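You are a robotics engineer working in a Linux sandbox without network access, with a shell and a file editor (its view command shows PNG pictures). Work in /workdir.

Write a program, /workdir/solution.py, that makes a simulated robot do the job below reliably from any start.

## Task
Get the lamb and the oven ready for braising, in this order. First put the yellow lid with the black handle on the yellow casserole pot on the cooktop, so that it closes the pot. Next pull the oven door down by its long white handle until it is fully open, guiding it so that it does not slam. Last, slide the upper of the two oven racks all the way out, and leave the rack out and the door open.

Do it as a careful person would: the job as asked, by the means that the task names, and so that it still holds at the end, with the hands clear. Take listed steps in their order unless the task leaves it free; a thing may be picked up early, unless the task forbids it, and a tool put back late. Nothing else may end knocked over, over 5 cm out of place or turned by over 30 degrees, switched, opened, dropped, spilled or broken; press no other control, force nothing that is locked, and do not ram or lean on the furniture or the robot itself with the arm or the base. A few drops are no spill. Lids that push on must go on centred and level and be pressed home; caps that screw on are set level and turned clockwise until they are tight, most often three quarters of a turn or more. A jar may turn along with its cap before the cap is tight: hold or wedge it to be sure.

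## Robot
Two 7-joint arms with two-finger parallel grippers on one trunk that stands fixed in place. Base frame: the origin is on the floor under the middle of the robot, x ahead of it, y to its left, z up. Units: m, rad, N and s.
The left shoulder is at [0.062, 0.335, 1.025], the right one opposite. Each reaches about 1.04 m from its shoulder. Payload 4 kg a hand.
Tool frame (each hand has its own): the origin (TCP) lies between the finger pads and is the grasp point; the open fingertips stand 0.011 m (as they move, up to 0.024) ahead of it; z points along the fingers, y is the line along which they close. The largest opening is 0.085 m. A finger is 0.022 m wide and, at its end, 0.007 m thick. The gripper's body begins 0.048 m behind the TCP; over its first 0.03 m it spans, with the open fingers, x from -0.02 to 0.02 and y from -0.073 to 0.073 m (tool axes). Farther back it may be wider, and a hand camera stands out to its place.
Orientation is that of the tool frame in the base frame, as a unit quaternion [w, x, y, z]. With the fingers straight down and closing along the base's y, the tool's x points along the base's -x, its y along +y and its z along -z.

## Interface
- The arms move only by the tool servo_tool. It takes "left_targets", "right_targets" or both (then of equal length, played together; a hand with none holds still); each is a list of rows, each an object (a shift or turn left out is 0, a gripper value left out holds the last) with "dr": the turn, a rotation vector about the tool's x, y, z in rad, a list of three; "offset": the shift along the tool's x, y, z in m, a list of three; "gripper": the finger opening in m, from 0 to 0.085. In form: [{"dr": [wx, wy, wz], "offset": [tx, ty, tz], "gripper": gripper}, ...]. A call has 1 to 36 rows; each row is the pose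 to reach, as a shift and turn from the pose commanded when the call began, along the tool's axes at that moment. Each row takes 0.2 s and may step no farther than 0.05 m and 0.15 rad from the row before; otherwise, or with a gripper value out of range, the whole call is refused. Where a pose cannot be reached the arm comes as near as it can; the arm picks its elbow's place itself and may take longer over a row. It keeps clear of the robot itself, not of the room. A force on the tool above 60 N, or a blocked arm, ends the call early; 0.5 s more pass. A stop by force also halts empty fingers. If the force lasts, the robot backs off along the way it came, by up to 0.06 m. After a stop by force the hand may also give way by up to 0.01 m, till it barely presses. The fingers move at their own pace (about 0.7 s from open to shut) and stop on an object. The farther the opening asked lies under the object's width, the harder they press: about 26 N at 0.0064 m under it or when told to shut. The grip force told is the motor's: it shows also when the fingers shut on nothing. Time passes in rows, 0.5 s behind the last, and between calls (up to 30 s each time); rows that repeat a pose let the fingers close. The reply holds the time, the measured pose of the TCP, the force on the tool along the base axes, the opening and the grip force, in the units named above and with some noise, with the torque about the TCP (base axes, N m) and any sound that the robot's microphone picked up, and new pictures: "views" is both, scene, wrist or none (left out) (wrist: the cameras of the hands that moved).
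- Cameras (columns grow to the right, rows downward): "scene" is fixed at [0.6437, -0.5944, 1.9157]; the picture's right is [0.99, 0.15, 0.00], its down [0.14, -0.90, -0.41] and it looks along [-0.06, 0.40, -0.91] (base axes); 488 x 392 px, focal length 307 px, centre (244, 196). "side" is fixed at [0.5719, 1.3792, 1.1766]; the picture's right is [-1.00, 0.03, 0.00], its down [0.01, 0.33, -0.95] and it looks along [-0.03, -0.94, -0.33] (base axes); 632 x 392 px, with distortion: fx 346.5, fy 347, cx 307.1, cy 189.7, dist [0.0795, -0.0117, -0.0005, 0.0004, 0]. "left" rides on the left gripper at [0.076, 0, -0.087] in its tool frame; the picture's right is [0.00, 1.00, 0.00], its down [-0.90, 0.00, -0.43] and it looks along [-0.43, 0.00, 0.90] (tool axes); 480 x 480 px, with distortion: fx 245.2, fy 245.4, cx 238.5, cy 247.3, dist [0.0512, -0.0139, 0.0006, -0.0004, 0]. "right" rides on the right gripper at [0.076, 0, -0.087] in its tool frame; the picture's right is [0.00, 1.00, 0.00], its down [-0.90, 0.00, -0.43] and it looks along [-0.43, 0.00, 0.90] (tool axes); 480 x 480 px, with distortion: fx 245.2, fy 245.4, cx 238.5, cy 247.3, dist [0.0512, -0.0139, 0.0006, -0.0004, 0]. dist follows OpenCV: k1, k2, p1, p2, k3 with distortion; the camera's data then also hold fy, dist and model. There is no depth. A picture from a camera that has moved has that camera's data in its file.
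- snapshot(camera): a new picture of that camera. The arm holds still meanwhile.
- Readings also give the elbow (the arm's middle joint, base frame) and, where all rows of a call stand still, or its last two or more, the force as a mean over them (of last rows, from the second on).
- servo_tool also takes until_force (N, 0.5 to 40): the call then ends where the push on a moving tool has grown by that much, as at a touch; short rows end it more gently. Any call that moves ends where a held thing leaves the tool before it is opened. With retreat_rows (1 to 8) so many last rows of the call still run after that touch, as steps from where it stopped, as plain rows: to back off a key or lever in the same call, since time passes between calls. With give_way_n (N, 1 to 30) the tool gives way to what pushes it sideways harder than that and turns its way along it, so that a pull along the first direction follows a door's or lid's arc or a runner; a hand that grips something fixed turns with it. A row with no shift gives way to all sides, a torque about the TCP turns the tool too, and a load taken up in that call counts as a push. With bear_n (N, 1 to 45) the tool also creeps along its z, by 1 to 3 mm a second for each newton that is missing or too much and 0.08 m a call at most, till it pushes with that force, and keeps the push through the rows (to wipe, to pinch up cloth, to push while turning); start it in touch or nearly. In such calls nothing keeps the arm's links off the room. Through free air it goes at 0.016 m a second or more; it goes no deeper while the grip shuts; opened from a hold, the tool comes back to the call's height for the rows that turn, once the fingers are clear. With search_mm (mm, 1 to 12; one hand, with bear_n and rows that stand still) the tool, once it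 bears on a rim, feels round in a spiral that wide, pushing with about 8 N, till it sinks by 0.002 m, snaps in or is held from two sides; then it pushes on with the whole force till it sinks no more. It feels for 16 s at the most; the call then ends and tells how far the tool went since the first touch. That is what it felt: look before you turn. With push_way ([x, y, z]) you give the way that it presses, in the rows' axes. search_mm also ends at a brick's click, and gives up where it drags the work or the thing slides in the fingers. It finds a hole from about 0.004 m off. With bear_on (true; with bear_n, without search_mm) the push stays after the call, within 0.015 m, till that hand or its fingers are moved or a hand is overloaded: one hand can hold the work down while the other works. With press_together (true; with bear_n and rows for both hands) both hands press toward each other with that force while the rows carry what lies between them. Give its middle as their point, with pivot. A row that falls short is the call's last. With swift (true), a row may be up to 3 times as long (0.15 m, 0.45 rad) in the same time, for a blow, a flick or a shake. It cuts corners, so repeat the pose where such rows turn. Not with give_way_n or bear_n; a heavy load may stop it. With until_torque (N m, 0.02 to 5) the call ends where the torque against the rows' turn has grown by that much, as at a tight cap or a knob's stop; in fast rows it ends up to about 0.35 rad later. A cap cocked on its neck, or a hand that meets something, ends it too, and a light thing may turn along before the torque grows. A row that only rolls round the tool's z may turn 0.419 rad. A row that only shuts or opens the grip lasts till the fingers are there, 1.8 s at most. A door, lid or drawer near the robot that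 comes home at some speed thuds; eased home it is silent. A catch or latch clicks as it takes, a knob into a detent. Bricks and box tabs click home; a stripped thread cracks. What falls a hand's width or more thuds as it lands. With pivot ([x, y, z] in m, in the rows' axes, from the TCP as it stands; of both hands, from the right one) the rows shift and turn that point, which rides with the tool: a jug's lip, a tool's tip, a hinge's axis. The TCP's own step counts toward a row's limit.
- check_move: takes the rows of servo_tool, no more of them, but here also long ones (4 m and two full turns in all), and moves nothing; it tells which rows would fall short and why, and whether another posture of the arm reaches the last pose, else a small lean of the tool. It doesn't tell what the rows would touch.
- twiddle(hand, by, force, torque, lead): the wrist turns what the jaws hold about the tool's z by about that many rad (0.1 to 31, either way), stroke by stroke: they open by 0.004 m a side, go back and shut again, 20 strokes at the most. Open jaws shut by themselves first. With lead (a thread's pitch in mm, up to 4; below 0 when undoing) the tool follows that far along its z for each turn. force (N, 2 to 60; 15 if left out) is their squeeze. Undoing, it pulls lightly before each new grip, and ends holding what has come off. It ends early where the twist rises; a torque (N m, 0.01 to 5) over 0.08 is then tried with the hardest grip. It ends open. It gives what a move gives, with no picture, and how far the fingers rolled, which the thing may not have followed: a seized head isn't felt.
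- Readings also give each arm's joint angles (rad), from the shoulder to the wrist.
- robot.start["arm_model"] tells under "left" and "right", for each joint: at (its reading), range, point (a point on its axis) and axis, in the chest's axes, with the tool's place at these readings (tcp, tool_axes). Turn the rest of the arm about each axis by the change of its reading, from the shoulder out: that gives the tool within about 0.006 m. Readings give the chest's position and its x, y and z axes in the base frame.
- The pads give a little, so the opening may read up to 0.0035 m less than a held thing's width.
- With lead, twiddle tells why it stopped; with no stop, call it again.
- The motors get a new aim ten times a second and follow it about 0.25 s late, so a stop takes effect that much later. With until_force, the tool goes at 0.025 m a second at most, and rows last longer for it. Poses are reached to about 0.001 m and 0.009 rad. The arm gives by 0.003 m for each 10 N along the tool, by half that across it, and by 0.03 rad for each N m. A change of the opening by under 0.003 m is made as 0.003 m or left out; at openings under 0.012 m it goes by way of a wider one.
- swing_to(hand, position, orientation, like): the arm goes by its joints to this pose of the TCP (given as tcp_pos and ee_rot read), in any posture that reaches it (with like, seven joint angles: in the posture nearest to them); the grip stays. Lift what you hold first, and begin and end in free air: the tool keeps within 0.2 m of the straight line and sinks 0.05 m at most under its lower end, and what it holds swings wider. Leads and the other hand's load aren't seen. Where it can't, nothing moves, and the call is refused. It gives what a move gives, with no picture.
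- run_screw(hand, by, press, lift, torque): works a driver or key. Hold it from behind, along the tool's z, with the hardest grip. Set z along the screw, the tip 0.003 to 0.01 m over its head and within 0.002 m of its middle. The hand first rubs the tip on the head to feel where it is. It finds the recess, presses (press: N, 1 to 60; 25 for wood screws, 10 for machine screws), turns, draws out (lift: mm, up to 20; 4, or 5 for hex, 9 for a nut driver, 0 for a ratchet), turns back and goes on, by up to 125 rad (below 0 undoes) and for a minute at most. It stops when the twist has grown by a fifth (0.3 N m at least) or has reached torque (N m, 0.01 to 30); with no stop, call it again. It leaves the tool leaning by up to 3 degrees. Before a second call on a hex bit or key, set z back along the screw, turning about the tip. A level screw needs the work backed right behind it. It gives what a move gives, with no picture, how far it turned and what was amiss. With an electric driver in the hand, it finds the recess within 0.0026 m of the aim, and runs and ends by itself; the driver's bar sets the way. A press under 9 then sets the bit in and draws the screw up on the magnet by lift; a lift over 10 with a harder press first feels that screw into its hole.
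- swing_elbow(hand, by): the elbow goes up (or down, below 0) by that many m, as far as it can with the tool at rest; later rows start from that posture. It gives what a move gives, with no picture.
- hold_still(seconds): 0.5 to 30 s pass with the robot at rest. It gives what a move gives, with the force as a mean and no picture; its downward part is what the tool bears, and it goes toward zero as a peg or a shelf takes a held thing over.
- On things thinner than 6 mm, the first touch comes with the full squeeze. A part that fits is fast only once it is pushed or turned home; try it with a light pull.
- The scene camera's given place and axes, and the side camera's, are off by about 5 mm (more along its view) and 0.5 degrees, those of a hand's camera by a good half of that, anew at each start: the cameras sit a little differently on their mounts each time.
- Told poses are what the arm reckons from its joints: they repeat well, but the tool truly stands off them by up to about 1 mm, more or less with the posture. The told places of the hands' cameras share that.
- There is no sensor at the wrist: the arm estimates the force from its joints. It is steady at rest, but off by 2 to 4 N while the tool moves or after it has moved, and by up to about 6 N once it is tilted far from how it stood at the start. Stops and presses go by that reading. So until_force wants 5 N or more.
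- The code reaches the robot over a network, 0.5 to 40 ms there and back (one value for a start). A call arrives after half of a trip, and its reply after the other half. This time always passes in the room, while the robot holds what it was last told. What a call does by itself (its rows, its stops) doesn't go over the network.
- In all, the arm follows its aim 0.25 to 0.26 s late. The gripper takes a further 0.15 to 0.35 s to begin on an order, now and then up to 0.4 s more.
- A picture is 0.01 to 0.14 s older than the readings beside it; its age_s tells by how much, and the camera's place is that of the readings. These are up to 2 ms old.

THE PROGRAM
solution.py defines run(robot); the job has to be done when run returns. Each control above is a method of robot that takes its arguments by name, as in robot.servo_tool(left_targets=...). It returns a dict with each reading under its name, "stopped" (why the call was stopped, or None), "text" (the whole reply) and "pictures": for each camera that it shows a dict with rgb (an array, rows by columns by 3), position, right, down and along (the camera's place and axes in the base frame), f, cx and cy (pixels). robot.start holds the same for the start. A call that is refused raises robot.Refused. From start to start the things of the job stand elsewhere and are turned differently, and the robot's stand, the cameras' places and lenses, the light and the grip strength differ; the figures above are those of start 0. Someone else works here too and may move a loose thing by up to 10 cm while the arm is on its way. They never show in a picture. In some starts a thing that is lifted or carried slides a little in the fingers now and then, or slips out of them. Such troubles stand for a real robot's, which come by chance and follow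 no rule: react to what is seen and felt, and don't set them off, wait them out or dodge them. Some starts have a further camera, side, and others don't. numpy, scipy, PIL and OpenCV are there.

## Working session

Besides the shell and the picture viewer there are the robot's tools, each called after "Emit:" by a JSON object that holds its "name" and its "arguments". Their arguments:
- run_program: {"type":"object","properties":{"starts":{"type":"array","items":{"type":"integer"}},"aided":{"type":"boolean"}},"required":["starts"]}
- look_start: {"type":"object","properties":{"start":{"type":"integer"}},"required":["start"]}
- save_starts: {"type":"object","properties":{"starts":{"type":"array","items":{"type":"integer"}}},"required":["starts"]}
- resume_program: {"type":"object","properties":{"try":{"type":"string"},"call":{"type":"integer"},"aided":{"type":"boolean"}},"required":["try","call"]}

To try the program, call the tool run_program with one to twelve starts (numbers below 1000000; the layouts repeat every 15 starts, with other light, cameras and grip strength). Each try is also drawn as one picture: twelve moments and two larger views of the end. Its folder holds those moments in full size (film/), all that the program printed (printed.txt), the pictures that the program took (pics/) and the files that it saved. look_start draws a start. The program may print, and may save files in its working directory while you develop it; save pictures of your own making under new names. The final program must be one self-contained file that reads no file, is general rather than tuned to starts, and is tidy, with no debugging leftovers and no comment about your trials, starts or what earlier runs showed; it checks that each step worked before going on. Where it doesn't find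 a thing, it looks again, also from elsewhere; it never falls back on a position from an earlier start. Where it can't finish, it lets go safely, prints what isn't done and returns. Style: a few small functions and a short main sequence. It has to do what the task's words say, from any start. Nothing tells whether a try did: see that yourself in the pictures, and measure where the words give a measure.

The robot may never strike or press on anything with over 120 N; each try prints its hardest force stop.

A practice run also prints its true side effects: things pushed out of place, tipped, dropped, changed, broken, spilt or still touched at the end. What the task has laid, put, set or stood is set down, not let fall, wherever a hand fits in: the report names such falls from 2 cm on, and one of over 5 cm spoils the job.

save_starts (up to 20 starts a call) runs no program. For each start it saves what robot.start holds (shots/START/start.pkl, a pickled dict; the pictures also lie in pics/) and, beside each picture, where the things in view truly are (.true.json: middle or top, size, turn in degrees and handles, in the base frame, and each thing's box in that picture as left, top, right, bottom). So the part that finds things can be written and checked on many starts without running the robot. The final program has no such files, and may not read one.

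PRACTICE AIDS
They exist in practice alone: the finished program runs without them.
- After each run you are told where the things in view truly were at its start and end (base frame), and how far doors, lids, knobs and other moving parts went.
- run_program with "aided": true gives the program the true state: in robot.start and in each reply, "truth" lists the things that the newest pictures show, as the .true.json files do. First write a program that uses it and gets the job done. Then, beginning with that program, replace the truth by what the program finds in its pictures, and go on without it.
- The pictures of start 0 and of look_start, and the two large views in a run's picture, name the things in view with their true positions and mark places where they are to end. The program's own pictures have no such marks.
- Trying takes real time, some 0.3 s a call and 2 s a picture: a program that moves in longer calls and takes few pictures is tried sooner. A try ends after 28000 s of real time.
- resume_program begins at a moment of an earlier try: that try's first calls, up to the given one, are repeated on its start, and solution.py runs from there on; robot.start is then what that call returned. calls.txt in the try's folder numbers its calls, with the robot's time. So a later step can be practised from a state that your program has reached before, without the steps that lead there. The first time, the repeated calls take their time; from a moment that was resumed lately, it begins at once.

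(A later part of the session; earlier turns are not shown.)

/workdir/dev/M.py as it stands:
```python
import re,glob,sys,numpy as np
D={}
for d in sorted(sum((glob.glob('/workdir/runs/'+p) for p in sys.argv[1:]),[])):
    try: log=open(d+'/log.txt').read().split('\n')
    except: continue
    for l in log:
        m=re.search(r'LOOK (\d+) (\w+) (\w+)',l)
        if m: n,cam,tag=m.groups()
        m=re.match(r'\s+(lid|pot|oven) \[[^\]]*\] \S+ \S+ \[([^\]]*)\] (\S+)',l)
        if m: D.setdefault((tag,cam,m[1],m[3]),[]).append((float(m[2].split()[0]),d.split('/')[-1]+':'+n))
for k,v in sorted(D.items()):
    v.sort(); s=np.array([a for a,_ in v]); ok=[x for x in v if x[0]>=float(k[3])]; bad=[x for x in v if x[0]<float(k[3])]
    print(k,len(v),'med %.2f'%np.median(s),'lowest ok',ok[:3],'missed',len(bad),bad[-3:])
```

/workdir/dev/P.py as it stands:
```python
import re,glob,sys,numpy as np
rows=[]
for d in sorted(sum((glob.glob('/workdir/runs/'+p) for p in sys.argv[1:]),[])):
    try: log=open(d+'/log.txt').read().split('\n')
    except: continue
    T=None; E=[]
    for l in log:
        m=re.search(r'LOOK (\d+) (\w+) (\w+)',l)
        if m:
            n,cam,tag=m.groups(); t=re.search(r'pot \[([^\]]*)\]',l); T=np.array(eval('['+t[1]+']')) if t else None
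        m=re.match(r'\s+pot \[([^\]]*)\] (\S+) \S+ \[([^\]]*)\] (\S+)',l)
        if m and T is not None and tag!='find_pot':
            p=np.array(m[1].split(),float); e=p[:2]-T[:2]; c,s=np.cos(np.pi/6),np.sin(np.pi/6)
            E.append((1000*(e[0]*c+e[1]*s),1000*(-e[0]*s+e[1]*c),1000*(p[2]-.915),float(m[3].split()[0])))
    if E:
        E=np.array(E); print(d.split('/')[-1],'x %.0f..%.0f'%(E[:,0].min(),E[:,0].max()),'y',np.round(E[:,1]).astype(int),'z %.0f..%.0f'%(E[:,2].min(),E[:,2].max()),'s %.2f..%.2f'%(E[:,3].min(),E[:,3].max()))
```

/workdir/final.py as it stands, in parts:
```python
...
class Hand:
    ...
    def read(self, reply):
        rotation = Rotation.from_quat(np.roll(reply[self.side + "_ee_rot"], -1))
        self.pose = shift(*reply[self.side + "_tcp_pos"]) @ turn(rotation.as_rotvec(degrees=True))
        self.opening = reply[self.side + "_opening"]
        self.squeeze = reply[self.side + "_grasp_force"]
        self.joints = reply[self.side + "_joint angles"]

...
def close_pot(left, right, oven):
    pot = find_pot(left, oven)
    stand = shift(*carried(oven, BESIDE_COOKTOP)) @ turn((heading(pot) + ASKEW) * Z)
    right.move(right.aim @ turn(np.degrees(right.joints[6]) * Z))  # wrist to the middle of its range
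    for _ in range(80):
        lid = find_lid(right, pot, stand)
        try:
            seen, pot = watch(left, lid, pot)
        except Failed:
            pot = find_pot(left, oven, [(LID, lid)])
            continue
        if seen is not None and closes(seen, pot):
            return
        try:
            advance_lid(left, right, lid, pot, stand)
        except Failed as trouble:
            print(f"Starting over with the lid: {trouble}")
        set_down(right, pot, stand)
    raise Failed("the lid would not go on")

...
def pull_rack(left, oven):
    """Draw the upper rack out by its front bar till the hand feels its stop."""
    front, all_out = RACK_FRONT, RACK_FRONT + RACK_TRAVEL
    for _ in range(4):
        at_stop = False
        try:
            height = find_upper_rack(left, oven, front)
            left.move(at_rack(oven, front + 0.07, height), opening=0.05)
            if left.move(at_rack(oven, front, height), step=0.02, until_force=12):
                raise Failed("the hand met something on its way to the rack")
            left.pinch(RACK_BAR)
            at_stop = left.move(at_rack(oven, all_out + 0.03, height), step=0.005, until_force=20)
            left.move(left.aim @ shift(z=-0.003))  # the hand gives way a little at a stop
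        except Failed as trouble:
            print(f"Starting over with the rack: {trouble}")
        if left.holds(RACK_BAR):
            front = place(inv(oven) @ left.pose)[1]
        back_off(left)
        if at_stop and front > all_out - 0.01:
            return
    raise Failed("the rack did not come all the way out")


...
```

```bash
cd /workdir; python3 dev/G.py '059*'; python3 dev/P.py '059*' | cut -c1-150; python3 dev/M.py '059*' | cut -c1-250; grep -h -i "sound" runs/059*/log.txt | cut -c1-30,120-260 | head -20
```

```text
059_start13 pot0 DROP DROP |S x-11 z31 g20 |P x-57 z4 g20 |P x-25 z29 g21 (-42,-2 p2 T0) lF-0 (-34,-6 p2 T0) lF1 eF-1 (-4,2 p1 T1) eF3 True
059_start200 pot0 |S x-10 z31 g21 |P x-57 z1 g22 |P x-23 z28 g22 (-42,-5 p0 T0) lF0 (-31,-3 p0 T0) lF-1 eF-2 (-1,-1 p0 T1) eF4 True
059_start201 pot0 |S x-23 z28 g44 (-348,134 p-0 T1 x-23 z30) (-188,-6 p-3 T3) lF0 (-28,-0 p-0 T0) lF-2 eF-1 True
059_start202 pot0 |S x-25 z29 g28 (-341,125 p2 T2 x-25 z30) (-194,-7 p1 T1) lF-2 (-29,-3 p-0 T0) lF-3 eF-2 (-3,-3 p-1 T1) eF1 True
059_start203 pot0 |S x-24 z29 g33 (-352,140 p2 T1 x-23 z37) (-194,-4 p1 T1) lF-2 (-29,-2 p0 T0) lF-1 eF-1 True
059_start204 pot0 |S x-6 z31 g42 |S x-27 z29 g41 (-343,124 p2 T2 x-26 z30) (-196,-3 p2 T2) lF4 (-28,-4 p-0 T0) lF1 eF4 (-1,3 p-0 T1) eF5 True
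059_start205 pot0 |S x-25 z28 g37 (-350,122 p2 T2 x-25 z29) (-193,-6 p0 T1) lF0 (-29,-5 p-0 T0) lF-1 eF0 (-1,1 p0 T1) eF4 True
059_start206 pot0 |S x-23 z28 g36 (-346,127 p-1 T2 x-23 z29) (-187,4 p-4 T4) lF-4 (-29,-8 p-0 T0) lF-3 eF-4 True
059_start207 pot0 |S x-23 z28 g38 DROP |S x-22 z28 g38 (-346,124 p-0 T1 x-22 z28) (-187,-5 p-3 T3) lF-0 (-28,-0 p-0 T0) lF-2 eF1 (0,2 p-0 T1) eF2 True
059_start208 pot0 |S x-12 z31 g21 |P x-56 z-2 g21 |P x-25 z28 g21 (-46,-4 p0 T0) lF-0 (-30,-2 p0 T0) lF-2 eF-3 True
059_start209 pot1 |S x-8 z31 g30 |S x-26 z28 g31 DROP |S x-27 z28 g31 (-348,127 p5 T5 x-25 z29) (-197,-1 p4 T4) lF0 (-31,-2 p0 T0) lF-2 eF1 (-1,1 p0 T1) eF2 (0,1 p0 T0) eF0 (-0,-0 p0 T0) eF3 True
059_start210 pot0 |S x-24 z28 g29 (-347,123 p0 T1 x-25 z29) (-188,-5 p-3 T3) lF3 (-30,-2 p-0 T0) lF2 eF4 (-2,1 p0 T1) eF4 True
059_start13 x 0..1 y [-5 -4 -6 -6 -3 -5 -5 -4 -7 -7] z 3..8 s 0.84..0.95
059_start200 x 3..4 y [-1 -1 -1 -1 -1 -3 -2 -4] z 1..5 s 0.79..0.88
059_start201 x -2..-2 y [-2 -2 -2 -2 -4 -4] z -3..-0 s 0.86..0.91
059_start202 x 3..3 y [-3 -2 -3 -2 -5 -5 -5] z 1..3 s 0.85..0.89
059_start203 x -2..-1 y [ 1  1  0  0 -1  0] z -2..1 s 0.85..0.89
059_start204 x -1..-0 y [ 0  0  0  0 -1 -3 -3] z 2..6 s 0.80..0.88
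059_start205 x -5..-4 y [-2 -2 -1 -1 -3 -3 -5] z 0..4 s 0.84..0.91
059_start206 x 1..2 y [ 1  1  1 -1  0 -1] z -2..0 s 0.84..0.92
059_start207 x -1..-1 y [ 1  1  1  1  1  0  0 -1] z -1..1 s 0.85..0.93
059_start208 x -3..-2 y [-4 -3 -3 -4 -4 -5 -5] z -1..2 s 0.81..0.87
059_start209 x 1..1 y [2 3 2 2 2 1 1 0 0 0] z -7..-4 s 0.82..0.91
059_start210 x -3..-3 y [3 3 3 4 1 1 1] z 2..5 s 0.82..0.86
('advance_lid', 'left', 'lid', '0.3') 12 med 0.52 lowest ok [(0.4, '059_start13:30'), (0.42, '059_start203:11'), (0.45, '059_start201:11')] missed 0 []
('advance_lid', 'left', 'pot', '0.5') 12 med 0.84 lowest ok [(0.79, '059_start200:20'), (0.82, '059_start208:21'), (0.83, '059_start209:15')] missed 0 []
('close_pot', 'left', 'lid', '0.3') 46 med 0.90 lowest ok [(0.45, '059_start208:4'), (0.46, '059_start13:4'), (0.61, '059_start13:34')] missed 10 [(0.14, '059_start207:4'), (0.17, '059_start204:4'), (0.21, '059_start209:4')]
('close_pot', 'left', 'pot', '0.5') 46 med 0.85 lowest ok [(0.81, '059_start200:17'), (0.81, '059_start208:4'), (0.81, '059_start208:8')] missed 0 []
('find_lid', 'right', 'lid', '0.65') 46 med 0.96 lowest ok [(0.74, '059_start203:3'), (0.86, '059_start200:23'), (0.87, '059_start206:14')] missed 3 [(0.09, '059_start200:11'), (0.31, '059_start13:20'), (0.47, '059_start208:11')]
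('find_lid', 'scene', 'lid', '0.65') 3 med 0.88 lowest ok [(0.86, '059_start13:21'), (0.88, '059_start200:12'), (0.92, '059_start208:12')] missed 0 []
('find_oven', 'left', 'oven', '0.65') 24 med 1.00 lowest ok [(0.99, '059_start204:0'), (0.99, '059_start208:0'), (0.99, '059_start210:0')] missed 0 []
('find_pot', 'left', 'pot', '0.65') 12 med 0.88 lowest ok [(0.87, '059_start202:2'), (0.87, '059_start204:2'), (0.87, '059_start207:2')] missed 0 []
('lay_on', 'left', 'lid', '0.3') 9 med 0.78 lowest ok [(0.73, '059_start209:16'), (0.75, '059_start210:12'), (0.77, '059_start205:12')] missed 0 []
('lay_on', 'left', 'pot', '0.5') 9 med 0.85 lowest ok [(0.8, '059_start204:12'), (0.83, '059_start210:12'), (0.84, '059_start205:12')] missed 0 []
('seat', 'left', 'lid', '0.3') 10 med 0.74 lowest ok [(0.56, '059_start13:32'), (0.72, '059_start205:14'), (0.72, '059_start207:18')] missed 0 []
('seat', 'left', 'pot', '0.5') 10 med 0.88 lowest ok [(0.85, '059_start210:14'), (0.87, '059_start200:22'), (0.88, '059_start204:14')] missed 0 []
('slide_on', 'left', 'lid', '0.3') 12 med 0.71 lowest ok [(0.37, '059_start13:31'), (0.69, '059_start202:15'), (0.7, '059_start201:13')] missed 0 []
('slide_on', 'left', 'pot', '0.5') 12 med 0.88 lowest ok [(0.8, '059_start204:13'), (0.81, '059_start200:21'), (0.85, '059_start209:17')] missed 0 []
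('take_lid', 'right', 'lid', '0.5') 73 med 0.96 lowest ok [(0.76, '059_start202:6'), (0.77, '059_start13:14'), (0.81, '059_start208:20')] missed 0 []
```

```bash
cd /workdir && for s in 200 13 208 201 203; do echo == $s; grep -E "pull_rack|back_off" runs/059_start$s/log.txt | tail -6 | sed -E 's/ q=\[[^]]*\]//' | cut -c1-150; done
```

```text
== 200
 194.3 l pull_rack              p=[ 0.8038 -0.0481  0.5961] F=[-1.   2.8  1.6] op=0.008 g21 
 202.0 l pull_rack              p=[0.6792 0.0767 0.5962] F=[ 1.5 -0.5  2.2] op=0.008 g22 
 207.3 l pull_rack              p=[0.6045 0.1478 0.5962] F=[-2.6  1.1  3.4] op=0.008 g22 stopped in row 24 (left hand): the force on the tool changed 
 208.0 l pull_rack              p=[0.6043 0.148  0.5962] F=[-0.3 -1.6  3.4] op=0.008 g22 
 209.6 l back_off               p=[0.6039 0.1497 0.5957] F=[-1.4  0.4  0.6] op=0.05 g0 
 210.9 l back_off               p=[0.5465 0.2057 0.5956] F=[-1.6  0.3 -0.5] op=0.05 g0 
== 13
 227.7 l pull_rack              p=[ 0.8411 -0.0167  0.5967] F=[-0.4  1.   3.8] op=0.0081 g21 
 235.4 l pull_rack              p=[0.7173 0.1074 0.5965] F=[ 2.7 -2.5  2.7] op=0.0081 g21 
 240.8 l pull_rack              p=[0.6437 0.1786 0.5962] F=[0.1 0.8 0.8] op=0.0081 g20 stopped in row 24 (left hand): the force on the tool changed by
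 241.5 l pull_rack              p=[0.6424 0.18   0.5964] F=[-0.6 -1.8  0.1] op=0.0081 g21 
 243.3 l back_off               p=[0.6424 0.1815 0.5964] F=[-0.2 -0.1  0.2] op=0.0507 g0 
 245.0 l back_off               p=[0.5854 0.238  0.5958] F=[ 1.5 -0.5 -0.5] op=0.0507 g0 
== 208
 189.9 l pull_rack              p=[ 0.8355 -0.0176  0.596 ] F=[0.3 5.4 1.5] op=0.0081 g21 
 197.7 l pull_rack              p=[0.7118 0.1061 0.5961] F=[5.7 2.3 0.2] op=0.0081 g21 
 203.1 l pull_rack              p=[0.6386 0.1782 0.5959] F=[ 2.8  2.9 -5.8] op=0.0081 g20 stopped in row 25 (left hand): the force on the tool changed
 203.8 l pull_rack              p=[0.6365 0.1799 0.5957] F=[ 5.   2.3 -4.2] op=0.0081 g21 
 205.1 l back_off               p=[0.636  0.1805 0.5957] F=[ 2.8  4.1 -4. ] op=0.0501 g0 
 206.5 l back_off               p=[0.5801 0.2376 0.5952] F=[ 2.4  3.9 -5.1] op=0.0501 g0 
== 201
 155.2 l pull_rack              p=[ 0.8304 -0.0153  0.5956] F=[-1.6  5.9  3.5] op=0.008 g44 
 162.9 l pull_rack              p=[0.7069 0.1082 0.5958] F=[3.5 1.9 4.7] op=0.008 g44 
 168.0 l pull_rack              p=[0.6395 0.1755 0.5955] F=[ 3.1  3.1 -1.3] op=0.008 g44 stopped in row 23 (left hand): the force on the tool changed 
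 168.7 l pull_rack              p=[0.6391 0.1758 0.5955] F=[ 8.2 -0.3 -3.1] op=0.008 g44 
 171.0 l back_off               p=[0.6391 0.1758 0.5954] F=[ 2.2  4.  -1.3] op=0.0502 g0 
 172.5 l back_off               p=[0.5807 0.235  0.5948] F=[ 3.9  5.2 -1.8] op=0.0502 g0 
== 203
 152.0 l pull_rack              p=[ 0.8296 -0.0116  0.5952] F=[-0.1 -1.4  3.5] op=0.008 g33 
 159.7 l pull_rack              p=[0.7047 0.1132 0.5955] F=[ 1.1 -1.8  3.7] op=0.008 g33 
 164.8 l pull_rack              p=[0.6387 0.1792 0.5955] F=[ 1.3 -2.6  1.8] op=0.008 g33 stopped in row 22 (left hand): the force on the tool changed 
 165.5 l pull_rack              p=[0.6387 0.1792 0.5955] F=[ 5.5 -7.   1.2] op=0.008 g33 
 167.3 l back_off               p=[0.6384 0.1794 0.5959] F=[-0.1 -0.4  0.7] op=0.05 g0 
 168.8 l back_off               p=[0.5798 0.2386 0.5945] F=[ 0.3 -2.1 -1.7] op=0.05 g0 
```

```bash
cd /workdir && for d in runs/0[3-5]*; do n=$(grep -c "held thing left" $d/log.txt 2>/dev/null); [ "${n:-0}" -gt 1 ] && echo "$d drops $n $(tail -1 $d/printed.txt | cut -c1-60)"; done; cat runs/0*/log.txt | grep -E "^ *[0-9.]+ r take_lid" | grep -oE " g[0-9]+" | sort | uniq -c | sort -k2.2n | tr '\n' ' '
```

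```text
runs/030_start0 drops 2 Done: the pot is closed, the door is open and the upper rack
runs/030_start58 drops 3 Done: the pot is closed, the door is open and the upper rack
runs/032_start10 drops 2 Done: the pot is closed, the door is open and the upper rack
runs/032_start13 drops 14 Stopped: the lid would not go on. Not done: lid on the pot, 
runs/042_start29 drops 62 Stopped: the lid would not go on. Not done: lid on the pot, 
runs/042_start9 drops 2 Done: the pot is closed, the door is open and the upper rack
runs/043_start29 drops 16 60 -0.006 0.006 x-0 z-0 t0 op22.0 | x+1 z-21 t3 op22.0 | LOS
runs/044_start29 drops 12 60 -0.015 0 35 op23.6 | x+1 z-3 t23 op20.0 | x+1 z-3 t23 op2
runs/045_start29 drops 14 0 0 -4 op21.6 | x-0 z+0 t0 op21.6 | x-1 z-0 t0 op21.6 | x-1 
runs/046_start13 drops 27 Stopped: the lid would not go on. Not done: lid on the pot, 
runs/046_start29 drops 59 Stopped: the lid would not go on. Not done: lid on the pot, 
runs/046_start8 drops 16 Stopped: the lid would not go on. Not done: lid on the pot, 
runs/050_start34 drops 2 closed
runs/055_start32 drops 2 closed
runs/059_start13 drops 2 Done: the pot is closed, the door is open and the upper rack
      1  g1       2  g27       2  g34       2  g35       2  g45       3  g41       4  g37       5  g23       5  g25       5  g33       5  g36       5  g39       5  g43       6  g44       7  g40       8  g26       8  g28      11  g24      11  g38      11  g42      19  g29      20  g31      25  g22      26  g19      37  g30     154  g21     194  g20    1905  g0 
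```

```bash
cd /workdir && sed -i 's/left.move(left.aim @ shift(z=-0.003))  # the hand gives way/left.move(left.aim @ shift(z=-0.006))  # the hand gives way/' parts/p6_oven.py && sed -i 's/for _ in range(80):/for _ in range(30):/' parts/p5_lid.py && ./build.sh && cmp final.py solution.py && grep -nE "z=-0.006|range\(30\)" solution.py; grep -nE "open\(|pickle|truth|_log|import" solution.py; awk 'length>120' solution.py | wc -l; python3 -m pyflakes solution.py 2>&1 | head; python3 - <<'E'
import ast,re
s=open('/workdir/solution.py').read(); t=ast.parse(s)
names=[n.name for n in ast.walk(t) if isinstance(n,(ast.FunctionDef,ast.ClassDef))]+[x.id for n in t.body if isinstance(n,ast.Assign) for tg in n.targets for x in ast.walk(tg) if isinstance(x,ast.Name)]
print('unused',[n for n in names if len(re.findall(r'\b'+n+r'\b',s))<2])
print(sorted(((n.end_lineno-n.lineno+1,n.name) for n in ast.walk(t) if isinstance(n,ast.FunctionDef)),reverse=True)[:6])
E
```

```text
829 final.py
652:    for _ in range(30):
802:            left.move(left.aim @ shift(z=-0.006))  # the hand gives way a little at a stop
6:from collections import namedtuple
7:from contextlib import suppress
9:import cv2
10:import numpy as np
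11:from scipy.ndimage import gaussian_filter1d, maximum_filter
12:from scipy.spatial.transform import Rotation
0
python3.13: No module named pyflakes
unused []
[(25, 'fit'), (25, 'candidates'), (23, 'advance_lid'), (21, 'pull_rack'), (21, 'find_lid'), (19, 'outline')]
```

Emit:
{"name": "run_program", "arguments": {"starts": [300,301,302,303,304,305,306,307,308,309,310,311], "aided": false}}

```text
start 300: the program ran to its end; ended at 173 s after 78 calls; force stops 0; side effects: none; picture: runs/060_start300/film.png
truly, at the start (base frame, m): casserole lid middle [0.435, -0.354, 0.952], turned 27.0 degrees; casserole pot middle [0.922, -0.38, 0.97], turned -150.0 degrees; oven door middle [0.834, 0.057, 0.516], turned to -0.0 degrees (shut 0.0, open 88.0); front right burner knob middle [0.597, -0.144, 0.848], turned to 0.0 degrees (shut 0.0, open 190.0)
truly, at the end (base frame, m): casserole lid middle [0.922, -0.379, 1.058], turned 29.0 degrees; casserole pot middle [0.924, -0.38, 0.97], turned -150.0 degrees; oven door middle [0.628, 0.262, 0.263], turned to 88.0 degrees (shut 0.0, open 88.0); upper oven rack middle [0.84, 0.051, 0.596], slid to 0.27 (shut 0.0, open 0.27); back right burner knob middle [0.667, -0.073, 0.848], turned to 0.0 degrees (shut 0.0, open 190.0); oven dial middle [0.816, 0.075, 0.848], turned to 0.0 degrees (shut 0.0, open 240.0); front right burner knob middle [0.597, -0.144, 0.848], turned to 0.0 degrees (shut 0.0, open 190.0); pink cutting board middle [0.636, -0.707, 0.922], turned -135.0 degrees; back left burner knob middle [0.964, 0.224, 0.848], turned to 0.0 degrees (shut 0.0, open 190.0)
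truly, parts that move: oven door turns from 0 (shut) to 88 (open) degrees: -0 at the start, -0 to 88 on the way, 88 at the end; front right burner knob turns from 0 (shut) to 190 (open) degrees: 0 at the start, 0 to 0 on the way, 0 at the end; oven dial turns from 0 (shut) to 240 (open) degrees: 0 at the start, 0 to 0 on the way, 0 at the end; back right burner knob turns from 0 (shut) to 190 (open) degrees: 0 at the start, 0 to 0 on the way, 0 at the end; back left burner knob turns from 0 (shut) to 190 (open) degrees: 0 at the start, 0 to 0 on the way, 0 at the end; top kitchen unit drawer slides from 0 (shut) to 635 (open) mm: 0 at the start, 0 to 0 on the way, 0 at the end; second kitchen unit drawer slides from 0 (shut) to 635 (open) mm: 0 at the start, 0 to 0 on the way, 0 at the end; front left burner knob turns from 0 (shut) to 190 (open) degrees: 0 at the start, 0 to 0 on the way, 0 at the end
Done: the pot is closed, the door is open and the upper rack is out.

start 301: the program ran to its end; ended at 176 s after 82 calls; force stops 0; side effects: none; picture: runs/060_start301/film.png
truly, at the start (base frame, m): casserole lid middle [0.302, -0.44, 0.952], turned 33.0 degrees; casserole pot middle [0.958, -0.344, 0.97], turned -150.0 degrees; oven door middle [0.869, 0.092, 0.516], turned to -0.0 degrees (shut 0.0, open 88.0); front right burner knob middle [0.632, -0.108, 0.848], turned to 0.0 degrees (shut 0.0, open 190.0)
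truly, at the end (base frame, m): casserole lid middle [0.958, -0.345, 1.058], turned 30.0 degrees; casserole pot middle [0.958, -0.344, 0.97], turned -150.0 degrees; oven door middle [0.663, 0.298, 0.263], turned to 88.0 degrees (shut 0.0, open 88.0); upper oven rack middle [0.875, 0.087, 0.596], slid to 0.27 (shut 0.0, open 0.27); oven dial middle [0.851, 0.111, 0.848], turned to 0.0 degrees (shut 0.0, open 240.0); back right burner knob middle [0.703, -0.038, 0.848], turned to 0.0 degrees (shut 0.0, open 190.0); front right burner knob middle [0.632, -0.108, 0.848], turned to 0.0 degrees (shut 0.0, open 190.0); pink cutting board middle [0.672, -0.672, 0.922], turned -135.0 degrees; back left burner knob middle [1.0, 0.259, 0.848], turned to 0.0 degrees (shut 0.0, open 190.0)
truly, parts that move: oven door turns from 0 (shut) to 88 (open) degrees: -0 at the start, -0 to 88 on the way, 88 at the end; front right burner knob turns from 0 (shut) to 190 (open) degrees: 0 at the start, 0 to 0 on the way, 0 at the end; oven dial turns from 0 (shut) to 240 (open) degrees: 0 at the start, 0 to 0 on the way, 0 at the end; back left burner knob turns from 0 (shut) to 190 (open) degrees: 0 at the start, 0 to 0 on the way, 0 at the end; back right burner knob turns from 0 (shut) to 190 (open) degrees: 0 at the start, 0 to 0 on the way, 0 at the end; front left burner knob turns from 0 (shut) to 190 (open) degrees: 0 at the start, 0 to 0 on the way, 0 at the end; top kitchen unit drawer slides from 0 (shut) to 635 (open) mm: 0 at the start, 0 to 0 on the way, 0 at the end; second kitchen unit drawer slides from 0 (shut) to 635 (open) mm: 0 at the start, 0 to 0 on the way, 0 at the end
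Done: the pot is closed, the door is open and the upper rack is out.

start 302: the program ran to its end; ended at 174 s after 82 calls; force stops 0; side effects: none; picture: runs/060_start302/film.png
truly, at the start (base frame, m): casserole lid middle [0.444, -0.477, 0.952], turned 148.0 degrees; casserole pot middle [0.958, -0.345, 0.97], turned -150.0 degrees; oven door middle [0.869, 0.092, 0.516], turned to -0.0 degrees (shut 0.0, open 88.0); front right burner knob middle [0.632, -0.109, 0.848], turned to 0.0 degrees (shut 0.0, open 190.0)
truly, at the end (base frame, m): casserole lid middle [0.957, -0.344, 1.058], turned -150.0 degrees; casserole pot middle [0.958, -0.345, 0.97], turned -150.0 degrees; oven door middle [0.663, 0.298, 0.263], turned to 88.0 degrees (shut 0.0, open 88.0); upper oven rack middle [0.875, 0.087, 0.596], slid to 0.27 (shut 0.0, open 0.27); oven dial middle [0.851, 0.111, 0.848], turned to 0.0 degrees (shut 0.0, open 240.0); back right burner knob middle [0.703, -0.038, 0.848], turned to 0.0 degrees (shut 0.0, open 190.0); front right burner knob middle [0.632, -0.109, 0.848], turned to 0.0 degrees (shut 0.0, open 190.0); pink cutting board middle [0.672, -0.672, 0.922], turned -135.0 degrees; back left burner knob middle [1.0, 0.259, 0.848], turned to 0.0 degrees (shut 0.0, open 190.0)
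truly, parts that move: oven door turns from 0 (shut) to 88 (open) degrees: -0 at the start, -0 to 88 on the way, 88 at the end; front right burner knob turns from 0 (shut) to 190 (open) degrees: 0 at the start, 0 to 0 on the way, 0 at the end; oven dial turns from 0 (shut) to 240 (open) degrees: 0 at the start, 0 to 0 on the way, 0 at the end; back left burner knob turns from 0 (shut) to 190 (open) degrees: 0 at the start, 0 to 0 on the way, 0 at the end; back right burner knob turns from 0 (shut) to 190 (open) degrees: 0 at the start, 0 to 0 on the way, 0 at the end; front left burner knob turns from 0 (shut) to 190 (open) degrees: 0 at the start, 0 to 0 on the way, 0 at the end; top kitchen unit drawer slides from 0 (shut) to 635 (open) mm: 0 at the start, 0 to 0 on the way, 0 at the end; second kitchen unit drawer slides from 0 (shut) to 635 (open) mm: 0 at the start, 0 to 0 on the way, 0 at the end
Done: the pot is closed, the door is open and the upper rack is out.

start 303: the program ran to its end; ended at 190 s after 91 calls; force stops 0; side effects: none; picture: runs/060_start303/film.png
truly, at the start (base frame, m): casserole lid middle [0.488, -0.479, 0.952], turned -161.0 degrees; casserole pot middle [0.922, -0.38, 0.97], turned -150.0 degrees; oven door middle [0.834, 0.057, 0.516], turned to -0.0 degrees (shut 0.0, open 88.0); front right burner knob middle [0.597, -0.144, 0.848], turned to 0.0 degrees (shut 0.0, open 190.0)
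truly, at the end (base frame, m): casserole lid middle [0.921, -0.381, 1.058], turned -150.0 degrees; casserole pot middle [0.922, -0.38, 0.97], turned -150.0 degrees; oven door middle [0.628, 0.263, 0.263], turned to 88.0 degrees (shut 0.0, open 88.0); upper oven rack middle [0.84, 0.051, 0.596], slid to 0.27 (shut 0.0, open 0.27); oven dial middle [0.816, 0.075, 0.848], turned to 0.0 degrees (shut 0.0, open 240.0); back right burner knob middle [0.667, -0.073, 0.848], turned to 0.0 degrees (shut 0.0, open 190.0); front right burner knob middle [0.597, -0.144, 0.848], turned to 0.0 degrees (shut 0.0, open 190.0); pink cutting board middle [0.637, -0.707, 0.922], turned -135.0 degrees; back left burner knob middle [0.964, 0.224, 0.848], turned to 0.0 degrees (shut 0.0, open 190.0)
truly, parts that move: oven door turns from 0 (shut) to 88 (open) degrees: -0 at the start, -0 to 88 on the way, 88 at the end; front right burner knob turns from 0 (shut) to 190 (open) degrees: 0 at the start, 0 to 0 on the way, 0 at the end; oven dial turns from 0 (shut) to 240 (open) degrees: 0 at the start, 0 to 0 on the way, 0 at the end; back right burner knob turns from 0 (shut) to 190 (open) degrees: 0 at the start, 0 to 0 on the way, 0 at the end; back left burner knob turns from 0 (shut) to 190 (open) degrees: 0 at the start, 0 to 0 on the way, 0 at the end; front left burner knob turns from 0 (shut) to 190 (open) degrees: 0 at the start, 0 to 0 on the way, 0 at the end; top kitchen unit drawer slides from 0 (shut) to 635 (open) mm: 0 at the start, 0 to 0 on the way, 0 at the end; second kitchen unit drawer slides from 0 (shut) to 635 (open) mm: 0 at the start, 0 to 0 on the way, 0 at the end
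Starting over with the lid: stopped in row 5 (right hand): the held thing left the tool; the commanded pose is now the measured one
Done: the pot is closed, the door is open and the upper rack is out.

start 304: the program ran to its end; ended at 173 s after 78 calls; force stops 0; side effects: none; picture: runs/060_start304/film.png
truly, at the start (base frame, m): casserole lid middle [0.506, -0.341, 0.952], turned -107.0 degrees; casserole pot middle [0.922, -0.38, 0.97], turned -150.0 degrees; oven door middle [0.834, 0.057, 0.516], turned to -0.0 degrees (shut 0.0, open 88.0); front right burner knob middle [0.597, -0.144, 0.848], turned to 0.0 degrees (shut 0.0, open 190.0)
truly, at the end (base frame, m): casserole lid middle [0.923, -0.377, 1.058], turned -150.0 degrees; casserole pot middle [0.922, -0.38, 0.97], turned -150.0 degrees; oven door middle [0.628, 0.262, 0.263], turned to 88.0 degrees (shut 0.0, open 88.0); upper oven rack middle [0.84, 0.051, 0.596], slid to 0.27 (shut 0.0, open 0.27); oven dial middle [0.816, 0.075, 0.848], turned to 0.0 degrees (shut 0.0, open 240.0); back right burner knob middle [0.667, -0.073, 0.848], turned to 0.0 degrees (shut 0.0, open 190.0); front right burner knob middle [0.597, -0.144, 0.848], turned to 0.0 degrees (shut 0.0, open 190.0); pink cutting board middle [0.636, -0.707, 0.922], turned -135.0 degrees; back left burner knob middle [0.964, 0.224, 0.848], turned to 0.0 degrees (shut 0.0, open 190.0)
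truly, parts that move: oven door turns from 0 (shut) to 88 (open) degrees: -0 at the start, -0 to 88 on the way, 88 at the end; front right burner knob turns from 0 (shut) to 190 (open) degrees: 0 at the start, 0 to 0 on the way, 0 at the end; oven dial turns from 0 (shut) to 240 (open) degrees: 0 at the start, 0 to 0 on the way, 0 at the end; back left burner knob turns from 0 (shut) to 190 (open) degrees: 0 at the start, 0 to 0 on the way, 0 at the end; back right burner knob turns from 0 (shut) to 190 (open) degrees: 0 at the start, 0 to 0 on the way, 0 at the end; front left burner knob turns from 0 (shut) to 190 (open) degrees: 0 at the start, 0 to 0 on the way, 0 at the end; top kitchen unit drawer slides from 0 (shut) to 635 (open) mm: 0 at the start, 0 to 0 on the way, 0 at the end; second kitchen unit drawer slides from 0 (shut) to 635 (open) mm: 0 at the start, 0 to 0 on the way, 0 at the end
Done: the pot is closed, the door is open and the upper rack is out.

start 305: the program ran to its end; ended at 212 s after 107 calls; force stops 0; side effects: none; picture: runs/060_start305/film.png
truly, at the start (base frame, m): casserole lid middle [0.454, -0.287, 0.952], turned 55.0 degrees; casserole pot middle [0.922, -0.38, 0.97], turned -150.0 degrees; oven door middle [0.834, 0.057, 0.516], turned to -0.0 degrees (shut 0.0, open 88.0); front right burner knob middle [0.597, -0.144, 0.848], turned to 0.0 degrees (shut 0.0, open 190.0)
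truly, at the end (base frame, m): casserole lid middle [0.925, -0.38, 1.058], turned 30.0 degrees; casserole pot middle [0.922, -0.38, 0.97], turned -150.0 degrees; oven door middle [0.628, 0.263, 0.263], turned to 88.0 degrees (shut 0.0, open 88.0); upper oven rack middle [0.84, 0.051, 0.596], slid to 0.27 (shut 0.0, open 0.27); oven dial middle [0.816, 0.075, 0.848], turned to 0.0 degrees (shut 0.0, open 240.0); back right burner knob middle [0.667, -0.073, 0.848], turned to 0.0 degrees (shut 0.0, open 190.0); front right burner knob middle [0.597, -0.144, 0.848], turned to 0.0 degrees (shut 0.0, open 190.0); pink cutting board middle [0.637, -0.707, 0.922], turned -135.0 degrees; back left burner knob middle [0.964, 0.224, 0.848], turned to 0.0 degrees (shut 0.0, open 190.0)
truly, parts that move: oven door turns from 0 (shut) to 88 (open) degrees: -0 at the start, -0 to 88 on the way, 88 at the end; front right burner knob turns from 0 (shut) to 190 (open) degrees: 0 at the start, 0 to 0 on the way, 0 at the end; oven dial turns from 0 (shut) to 240 (open) degrees: 0 at the start, 0 to 0 on the way, 0 at the end; back right burner knob turns from 0 (shut) to 190 (open) degrees: 0 at the start, 0 to 0 on the way, 0 at the end; back left burner knob turns from 0 (shut) to 190 (open) degrees: 0 at the start, 0 to 0 on the way, 0 at the end; front left burner knob turns from 0 (shut) to 190 (open) degrees: 0 at the start, 0 to 0 on the way, 0 at the end; top kitchen unit drawer slides from 0 (shut) to 635 (open) mm: 0 at the start, 0 to 0 on the way, 0 at the end; second kitchen unit drawer slides from 0 (shut) to 635 (open) mm: 0 at the start, 0 to 0 on the way, 0 at the end
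Done: the pot is closed, the door is open and the upper rack is out.

start 306: the program ran to its end; ended at 175 s after 80 calls; force stops 0; side effects: none; picture: runs/060_start306/film.png
truly, at the start (base frame, m): casserole lid middle [0.52, -0.262, 0.952], turned -73.0 degrees; casserole pot middle [0.958, -0.344, 0.97], turned -150.0 degrees; oven door middle [0.869, 0.092, 0.516], turned to -0.0 degrees (shut 0.0, open 88.0)
truly, at the end (base frame, m): casserole lid middle [0.957, -0.342, 1.058], turned -150.0 degrees; casserole pot middle [0.957, -0.344, 0.97], turned -150.0 degrees; oven door middle [0.663, 0.298, 0.263], turned to 88.0 degrees (shut 0.0, open 88.0); upper oven rack middle [0.875, 0.087, 0.596], slid to 0.27 (shut 0.0, open 0.27); oven dial middle [0.851, 0.111, 0.848], turned to 0.0 degrees (shut 0.0, open 240.0); back right burner knob middle [0.703, -0.038, 0.848], turned to 0.0 degrees (shut 0.0, open 190.0); front right burner knob middle [0.632, -0.108, 0.848], turned to 0.0 degrees (shut 0.0, open 190.0); pink cutting board middle [0.672, -0.672, 0.922], turned -135.0 degrees; back left burner knob middle [1.0, 0.259, 0.848], turned to 0.0 degrees (shut 0.0, open 190.0)
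truly, parts that move: oven door turns from 0 (shut) to 88 (open) degrees: -0 at the start, -0 to 88 on the way, 88 at the end; oven dial turns from 0 (shut) to 240 (open) degrees: 0 at the start, 0 to 0 on the way, 0 at the end; back right burner knob turns from 0 (shut) to 190 (open) degrees: 0 at the start, 0 to 0 on the way, 0 at the end; back left burner knob turns from 0 (shut) to 190 (open) degrees: 0 at the start, 0 to 0 on the way, 0 at the end; front right burner knob turns from 0 (shut) to 190 (open) degrees: 0 at the start, 0 to 0 on the way, 0 at the end; front left burner knob turns from 0 (shut) to 190 (open) degrees: 0 at the start, 0 to 0 on the way, 0 at the end; top kitchen unit drawer slides from 0 (shut) to 635 (open) mm: 0 at the start, 0 to 0 on the way, 0 at the end; second kitchen unit drawer slides from 0 (shut) to 635 (open) mm: 0 at the start, 0 to 0 on the way, 0 at the end
Done: the pot is closed, the door is open and the upper rack is out.

start 307: the program ran to its end; ended at 168 s after 78 calls; force stops 0; side effects: none; picture: runs/060_start307/film.png
truly, at the start (base frame, m): casserole lid middle [0.425, -0.368, 0.952], turned 48.0 degrees; casserole pot middle [0.958, -0.344, 0.97], turned -150.0 degrees; oven door middle [0.869, 0.092, 0.516], turned to -0.0 degrees (shut 0.0, open 88.0); front right burner knob middle [0.632, -0.108, 0.848], turned to 0.0 degrees (shut 0.0, open 190.0)
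truly, at the end (base frame, m): casserole lid middle [0.959, -0.345, 1.058], turned 30.0 degrees; casserole pot middle [0.958, -0.344, 0.97], turned -150.0 degrees; oven door middle [0.663, 0.298, 0.263], turned to 88.0 degrees (shut 0.0, open 88.0); upper oven rack middle [0.875, 0.087, 0.596], slid to 0.27 (shut 0.0, open 0.27); oven dial middle [0.851, 0.111, 0.848], turned to 0.0 degrees (shut 0.0, open 240.0); back right burner knob middle [0.703, -0.038, 0.848], turned to 0.0 degrees (shut 0.0, open 190.0); front right burner knob middle [0.632, -0.108, 0.848], turned to 0.0 degrees (shut 0.0, open 190.0); pink cutting board middle [0.672, -0.672, 0.922], turned -135.0 degrees; back left burner knob middle [1.0, 0.259, 0.848], turned to 0.0 degrees (shut 0.0, open 190.0)
truly, parts that move: oven door turns from 0 (shut) to 88 (open) degrees: -0 at the start, -0 to 88 on the way, 88 at the end; front right burner knob turns from 0 (shut) to 190 (open) degrees: 0 at the start, 0 to 0 on the way, 0 at the end; oven dial turns from 0 (shut) to 240 (open) degrees: 0 at the start, 0 to 0 on the way, 0 at the end; back left burner knob turns from 0 (shut) to 190 (open) degrees: 0 at the start, 0 to 0 on the way, 0 at the end; back right burner knob turns from 0 (shut) to 190 (open) degrees: 0 at the start, 0 to 0 on the way, 0 at the end; front left burner knob turns from 0 (shut) to 190 (open) degrees: 0 at the start, 0 to 0 on the way, 0 at the end; top kitchen unit drawer slides from 0 (shut) to 635 (open) mm: 0 at the start, 0 to 0 on the way, 0 at the end; second kitchen unit drawer slides from 0 (shut) to 635 (open) mm: 0 at the start, 0 to 0 on the way, 0 at the end
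Done: the pot is closed, the door is open and the upper rack is out.

start 308: the program ran to its end; ended at 173 s after 81 calls; force stops 0; side effects: none; picture: runs/060_start308/film.png
truly, at the start (base frame, m): casserole lid middle [0.388, -0.37, 0.952], turned 134.0 degrees; casserole pot middle [0.958, -0.345, 0.97], turned -150.0 degrees; oven door middle [0.869, 0.092, 0.516], turned to -0.0 degrees (shut 0.0, open 88.0); front right burner knob middle [0.632, -0.109, 0.848], turned to 0.0 degrees (shut 0.0, open 190.0)
truly, at the end (base frame, m): casserole lid middle [0.959, -0.343, 1.058], turned -150.0 degrees; casserole pot middle [0.958, -0.345, 0.97], turned -150.0 degrees; oven door middle [0.663, 0.298, 0.263], turned to 88.0 degrees (shut 0.0, open 88.0); upper oven rack middle [0.875, 0.087, 0.596], slid to 0.27 (shut 0.0, open 0.27); oven dial middle [0.851, 0.111, 0.848], turned to 0.0 degrees (shut 0.0, open 240.0); back right burner knob middle [0.703, -0.038, 0.848], turned to 0.0 degrees (shut 0.0, open 190.0); front right burner knob middle [0.632, -0.109, 0.848], turned to 0.0 degrees (shut 0.0, open 190.0); pink cutting board middle [0.672, -0.672, 0.922], turned -135.0 degrees; back left burner knob middle [1.0, 0.259, 0.848], turned to 0.0 degrees (shut 0.0, open 190.0)
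truly, parts that move: oven door turns from 0 (shut) to 88 (open) degrees: -0 at the start, -0 to 88 on the way, 88 at the end; front right burner knob turns from 0 (shut) to 190 (open) degrees: 0 at the start, 0 to 0 on the way, 0 at the end; oven dial turns from 0 (shut) to 240 (open) degrees: 0 at the start, 0 to 0 on the way, 0 at the end; back left burner knob turns from 0 (shut) to 190 (open) degrees: 0 at the start, 0 to 0 on the way, 0 at the end; back right burner knob turns from 0 (shut) to 190 (open) degrees: 0 at the start, 0 to 0 on the way, 0 at the end; front left burner knob turns from 0 (shut) to 190 (open) degrees: 0 at the start, 0 to 0 on the way, 0 at the end; top kitchen unit drawer slides from 0 (shut) to 635 (open) mm: 0 at the start, 0 to 0 on the way, 0 at the end; second kitchen unit drawer slides from 0 (shut) to 635 (open) mm: 0 at the start, 0 to 0 on the way, 0 at the end
Done: the pot is closed, the door is open and the upper rack is out.

start 309: the program ran to its end; ended at 211 s after 107 calls; force stops 0; side effects: none; picture: runs/060_start309/film.png
truly, at the start (base frame, m): casserole lid middle [0.447, -0.454, 0.952], turned 46.0 degrees; casserole pot middle [0.958, -0.344, 0.97], turned -150.0 degrees; oven door middle [0.869, 0.092, 0.516], turned to -0.0 degrees (shut 0.0, open 88.0); front right burner knob middle [0.632, -0.108, 0.848], turned to 0.0 degrees (shut 0.0, open 190.0)
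truly, at the end (base frame, m): casserole lid middle [0.957, -0.344, 1.058], turned 31.0 degrees; casserole pot middle [0.958, -0.344, 0.97], turned -150.0 degrees; oven door middle [0.663, 0.298, 0.263], turned to 88.0 degrees (shut 0.0, open 88.0); upper oven rack middle [0.875, 0.087, 0.596], slid to 0.27 (shut 0.0, open 0.27); back right burner knob middle [0.703, -0.038, 0.848], turned to 0.0 degrees (shut 0.0, open 190.0); oven dial middle [0.851, 0.111, 0.848], turned to 0.0 degrees (shut 0.0, open 240.0); front right burner knob middle [0.632, -0.108, 0.848], turned to 0.0 degrees (shut 0.0, open 190.0); pink cutting board middle [0.672, -0.672, 0.922], turned -135.0 degrees; back left burner knob middle [1.0, 0.259, 0.848], turned to 0.0 degrees (shut 0.0, open 190.0)
truly, parts that move: oven door turns from 0 (shut) to 88 (open) degrees: -0 at the start, -0 to 88 on the way, 88 at the end; front right burner knob turns from 0 (shut) to 190 (open) degrees: 0 at the start, 0 to 0 on the way, 0 at the end; oven dial turns from 0 (shut) to 240 (open) degrees: 0 at the start, 0 to 0 on the way, 0 at the end; back right burner knob turns from 0 (shut) to 190 (open) degrees: 0 at the start, 0 to 0 on the way, 0 at the end; back left burner knob turns from 0 (shut) to 190 (open) degrees: 0 at the start, 0 to 0 on the way, 0 at the end; front left burner knob turns from 0 (shut) to 190 (open) degrees: 0 at the start, 0 to 0 on the way, 0 at the end; top kitchen unit drawer slides from 0 (shut) to 635 (open) mm: 0 at the start, 0 to 0 on the way, 0 at the end; second kitchen unit drawer slides from 0 (shut) to 635 (open) mm: 0 at the start, 0 to 0 on the way, 0 at the end
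Done: the pot is closed, the door is open and the upper rack is out.

start 310: the program ran to its end; ended at 172 s after 76 calls; force stops 0; side effects: none; picture: runs/060_start310/film.png
truly, at the start (base frame, m): casserole lid middle [0.434, -0.378, 0.952], turned 116.0 degrees; casserole pot middle [0.922, -0.38, 0.97], turned -150.0 degrees; oven door middle [0.834, 0.057, 0.516], turned to -0.0 degrees (shut 0.0, open 88.0); front right burner knob middle [0.597, -0.144, 0.848], turned to 0.0 degrees (shut 0.0, open 190.0)
truly, at the end (base frame, m): casserole lid middle [0.922, -0.381, 1.058], turned -150.0 degrees; casserole pot middle [0.922, -0.38, 0.97], turned -150.0 degrees; oven door middle [0.628, 0.262, 0.263], turned to 88.0 degrees (shut 0.0, open 88.0); upper oven rack middle [0.84, 0.051, 0.596], slid to 0.27 (shut 0.0, open 0.27); oven dial middle [0.816, 0.075, 0.848], turned to 0.0 degrees (shut 0.0, open 240.0); back right burner knob middle [0.667, -0.073, 0.848], turned to 0.0 degrees (shut 0.0, open 190.0); front right burner knob middle [0.597, -0.144, 0.848], turned to 0.0 degrees (shut 0.0, open 190.0); pink cutting board middle [0.636, -0.707, 0.922], turned -135.0 degrees; back left burner knob middle [0.964, 0.224, 0.848], turned to 0.0 degrees (shut 0.0, open 190.0)
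truly, parts that move: oven door turns from 0 (shut) to 88 (open) degrees: -0 at the start, -0 to 88 on the way, 88 at the end; front right burner knob turns from 0 (shut) to 190 (open) degrees: 0 at the start, 0 to 0 on the way, 0 at the end; oven dial turns from 0 (shut) to 240 (open) degrees: 0 at the start, 0 to 0 on the way, 0 at the end; back right burner knob turns from 0 (shut) to 190 (open) degrees: 0 at the start, 0 to 0 on the way, 0 at the end; back left burner knob turns from 0 (shut) to 190 (open) degrees: 0 at the start, 0 to 0 on the way, 0 at the end; front left burner knob turns from 0 (shut) to 190 (open) degrees: 0 at the start, 0 to 0 on the way, 0 at the end; top kitchen unit drawer slides from 0 (shut) to 635 (open) mm: 0 at the start, 0 to 0 on the way, 0 at the end; second kitchen unit drawer slides from 0 (shut) to 635 (open) mm: 0 at the start, 0 to 0 on the way, 0 at the end
Done: the pot is closed, the door is open and the upper rack is out.

start 311: the program ran to its end; ended at 179 s after 82 calls; force stops 0; side effects: none; picture: runs/060_start311/film.png
truly, at the start (base frame, m): casserole lid middle [0.458, -0.363, 0.952], turned -66.0 degrees; casserole pot middle [0.958, -0.345, 0.97], turned -150.0 degrees; oven door middle [0.869, 0.092, 0.516], turned to -0.0 degrees (shut 0.0, open 88.0); front right burner knob middle [0.632, -0.109, 0.848], turned to 0.0 degrees (shut 0.0, open 190.0)
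truly, at the end (base frame, m): casserole lid middle [0.957, -0.343, 1.058], turned 30.0 degrees; casserole pot middle [0.958, -0.344, 0.97], turned -150.0 degrees; oven door middle [0.663, 0.298, 0.263], turned to 88.0 degrees (shut 0.0, open 88.0); upper oven rack middle [0.875, 0.087, 0.596], slid to 0.27 (shut 0.0, open 0.27); oven dial middle [0.851, 0.111, 0.848], turned to 0.0 degrees (shut 0.0, open 240.0); back right burner knob middle [0.703, -0.038, 0.848], turned to 0.0 degrees (shut 0.0, open 190.0); front right burner knob middle [0.632, -0.109, 0.848], turned to 0.0 degrees (shut 0.0, open 190.0); pink cutting board middle [0.672, -0.672, 0.922], turned -135.0 degrees; back left burner knob middle [1.0, 0.259, 0.848], turned to 0.0 degrees (shut 0.0, open 190.0)
truly, parts that move: oven door turns from 0 (shut) to 88 (open) degrees: -0 at the start, -0 to 88 on the way, 88 at the end; front right burner knob turns from 0 (shut) to 190 (open) degrees: 0 at the start, 0 to 0 on the way, 0 at the end; oven dial turns from 0 (shut) to 240 (open) degrees: 0 at the start, 0 to 0 on the way, 0 at the end; back left burner knob turns from 0 (shut) to 190 (open) degrees: 0 at the start, 0 to 0 on the way, 0 at the end; back right burner knob turns from 0 (shut) to 190 (open) degrees: 0 at the start, 0 to 0 on the way, 0 at the end; front left burner knob turns from 0 (shut) to 190 (open) degrees: 0 at the start, 0 to 0 on the way, 0 at the end; top kitchen unit drawer slides from 0 (shut) to 635 (open) mm: 0 at the start, 0 to 0 on the way, 0 at the end; second kitchen unit drawer slides from 0 (shut) to 635 (open) mm: 0 at the start, 0 to 0 on the way, 0 at the end
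Done: the pot is closed, the door is open and the upper rack is out.
```

View /workdir/runs/060_start303/film.png

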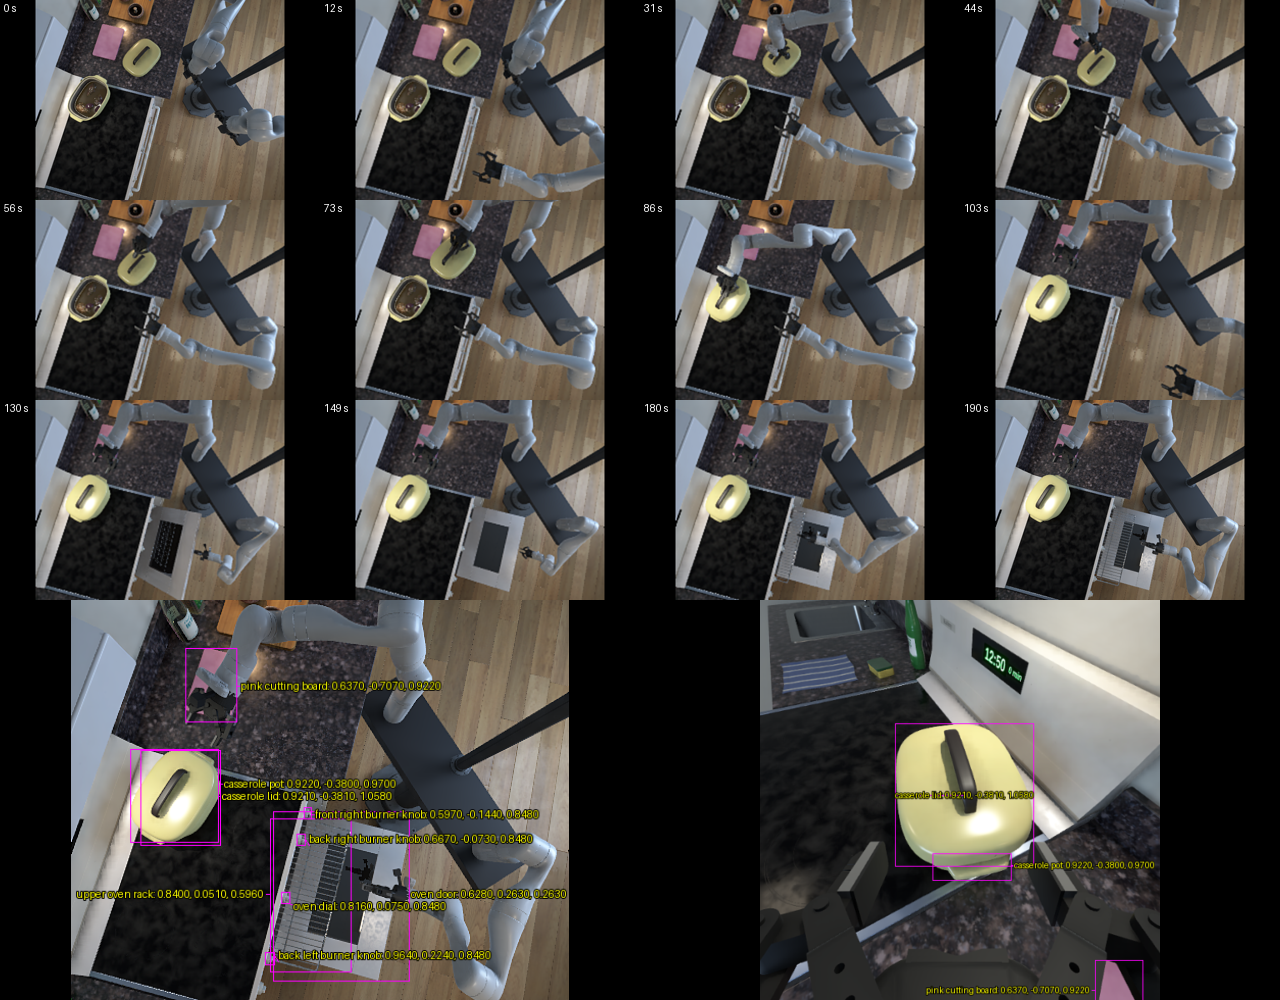

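```bash
cd /workdir && cp solution.py good_060.py && cmp solution.py runs/060_start311/solution.py && echo same; ls runs/060_start300/film; python3 - <<'E'
import glob
from PIL import Image
ims=[Image.open(d+'/film.png').crop((0,600,1280,1000)).resize((640,200)) for d in sorted(glob.glob('/workdir/runs/060*'))]
M=Image.new('RGB',(1280,1200))
for k,i in enumerate(ims): M.paste(i,(640*(k%2),200*(k//2)))
M.save('/workdir/dev/ends_060.png')
E
cat runs/060*/printed.txt | sort | uniq -c; sed -n '24,34p' runs/060_start303/calls.txt
```

```text
same
00_0s.png
01_14s.png
02_26s.png
03_39s.png
04_54s.png
05_65s.png
06_86s.png
07_106s.png
08_123s.png
09_141s.png
10_161s.png
11_173s.png
     12 Done: the pot is closed, the door is open and the upper rack is out.
      1 Starting over with the lid: stopped in row 5 (right hand): the held thing left the tool; the commanded pose is now the measured one
24 41.4 s servo_tool
25 42.8 s servo_tool
26 44.4 s swing_to
27 44.4 s snapshot
28 45.7 s snapshot
29 48.7 s servo_tool
30 48.7 s snapshot
31 50.0 s servo_tool
32 50.0 s snapshot
33 52.4 s servo_tool
34 54.2 s servo_tool
```

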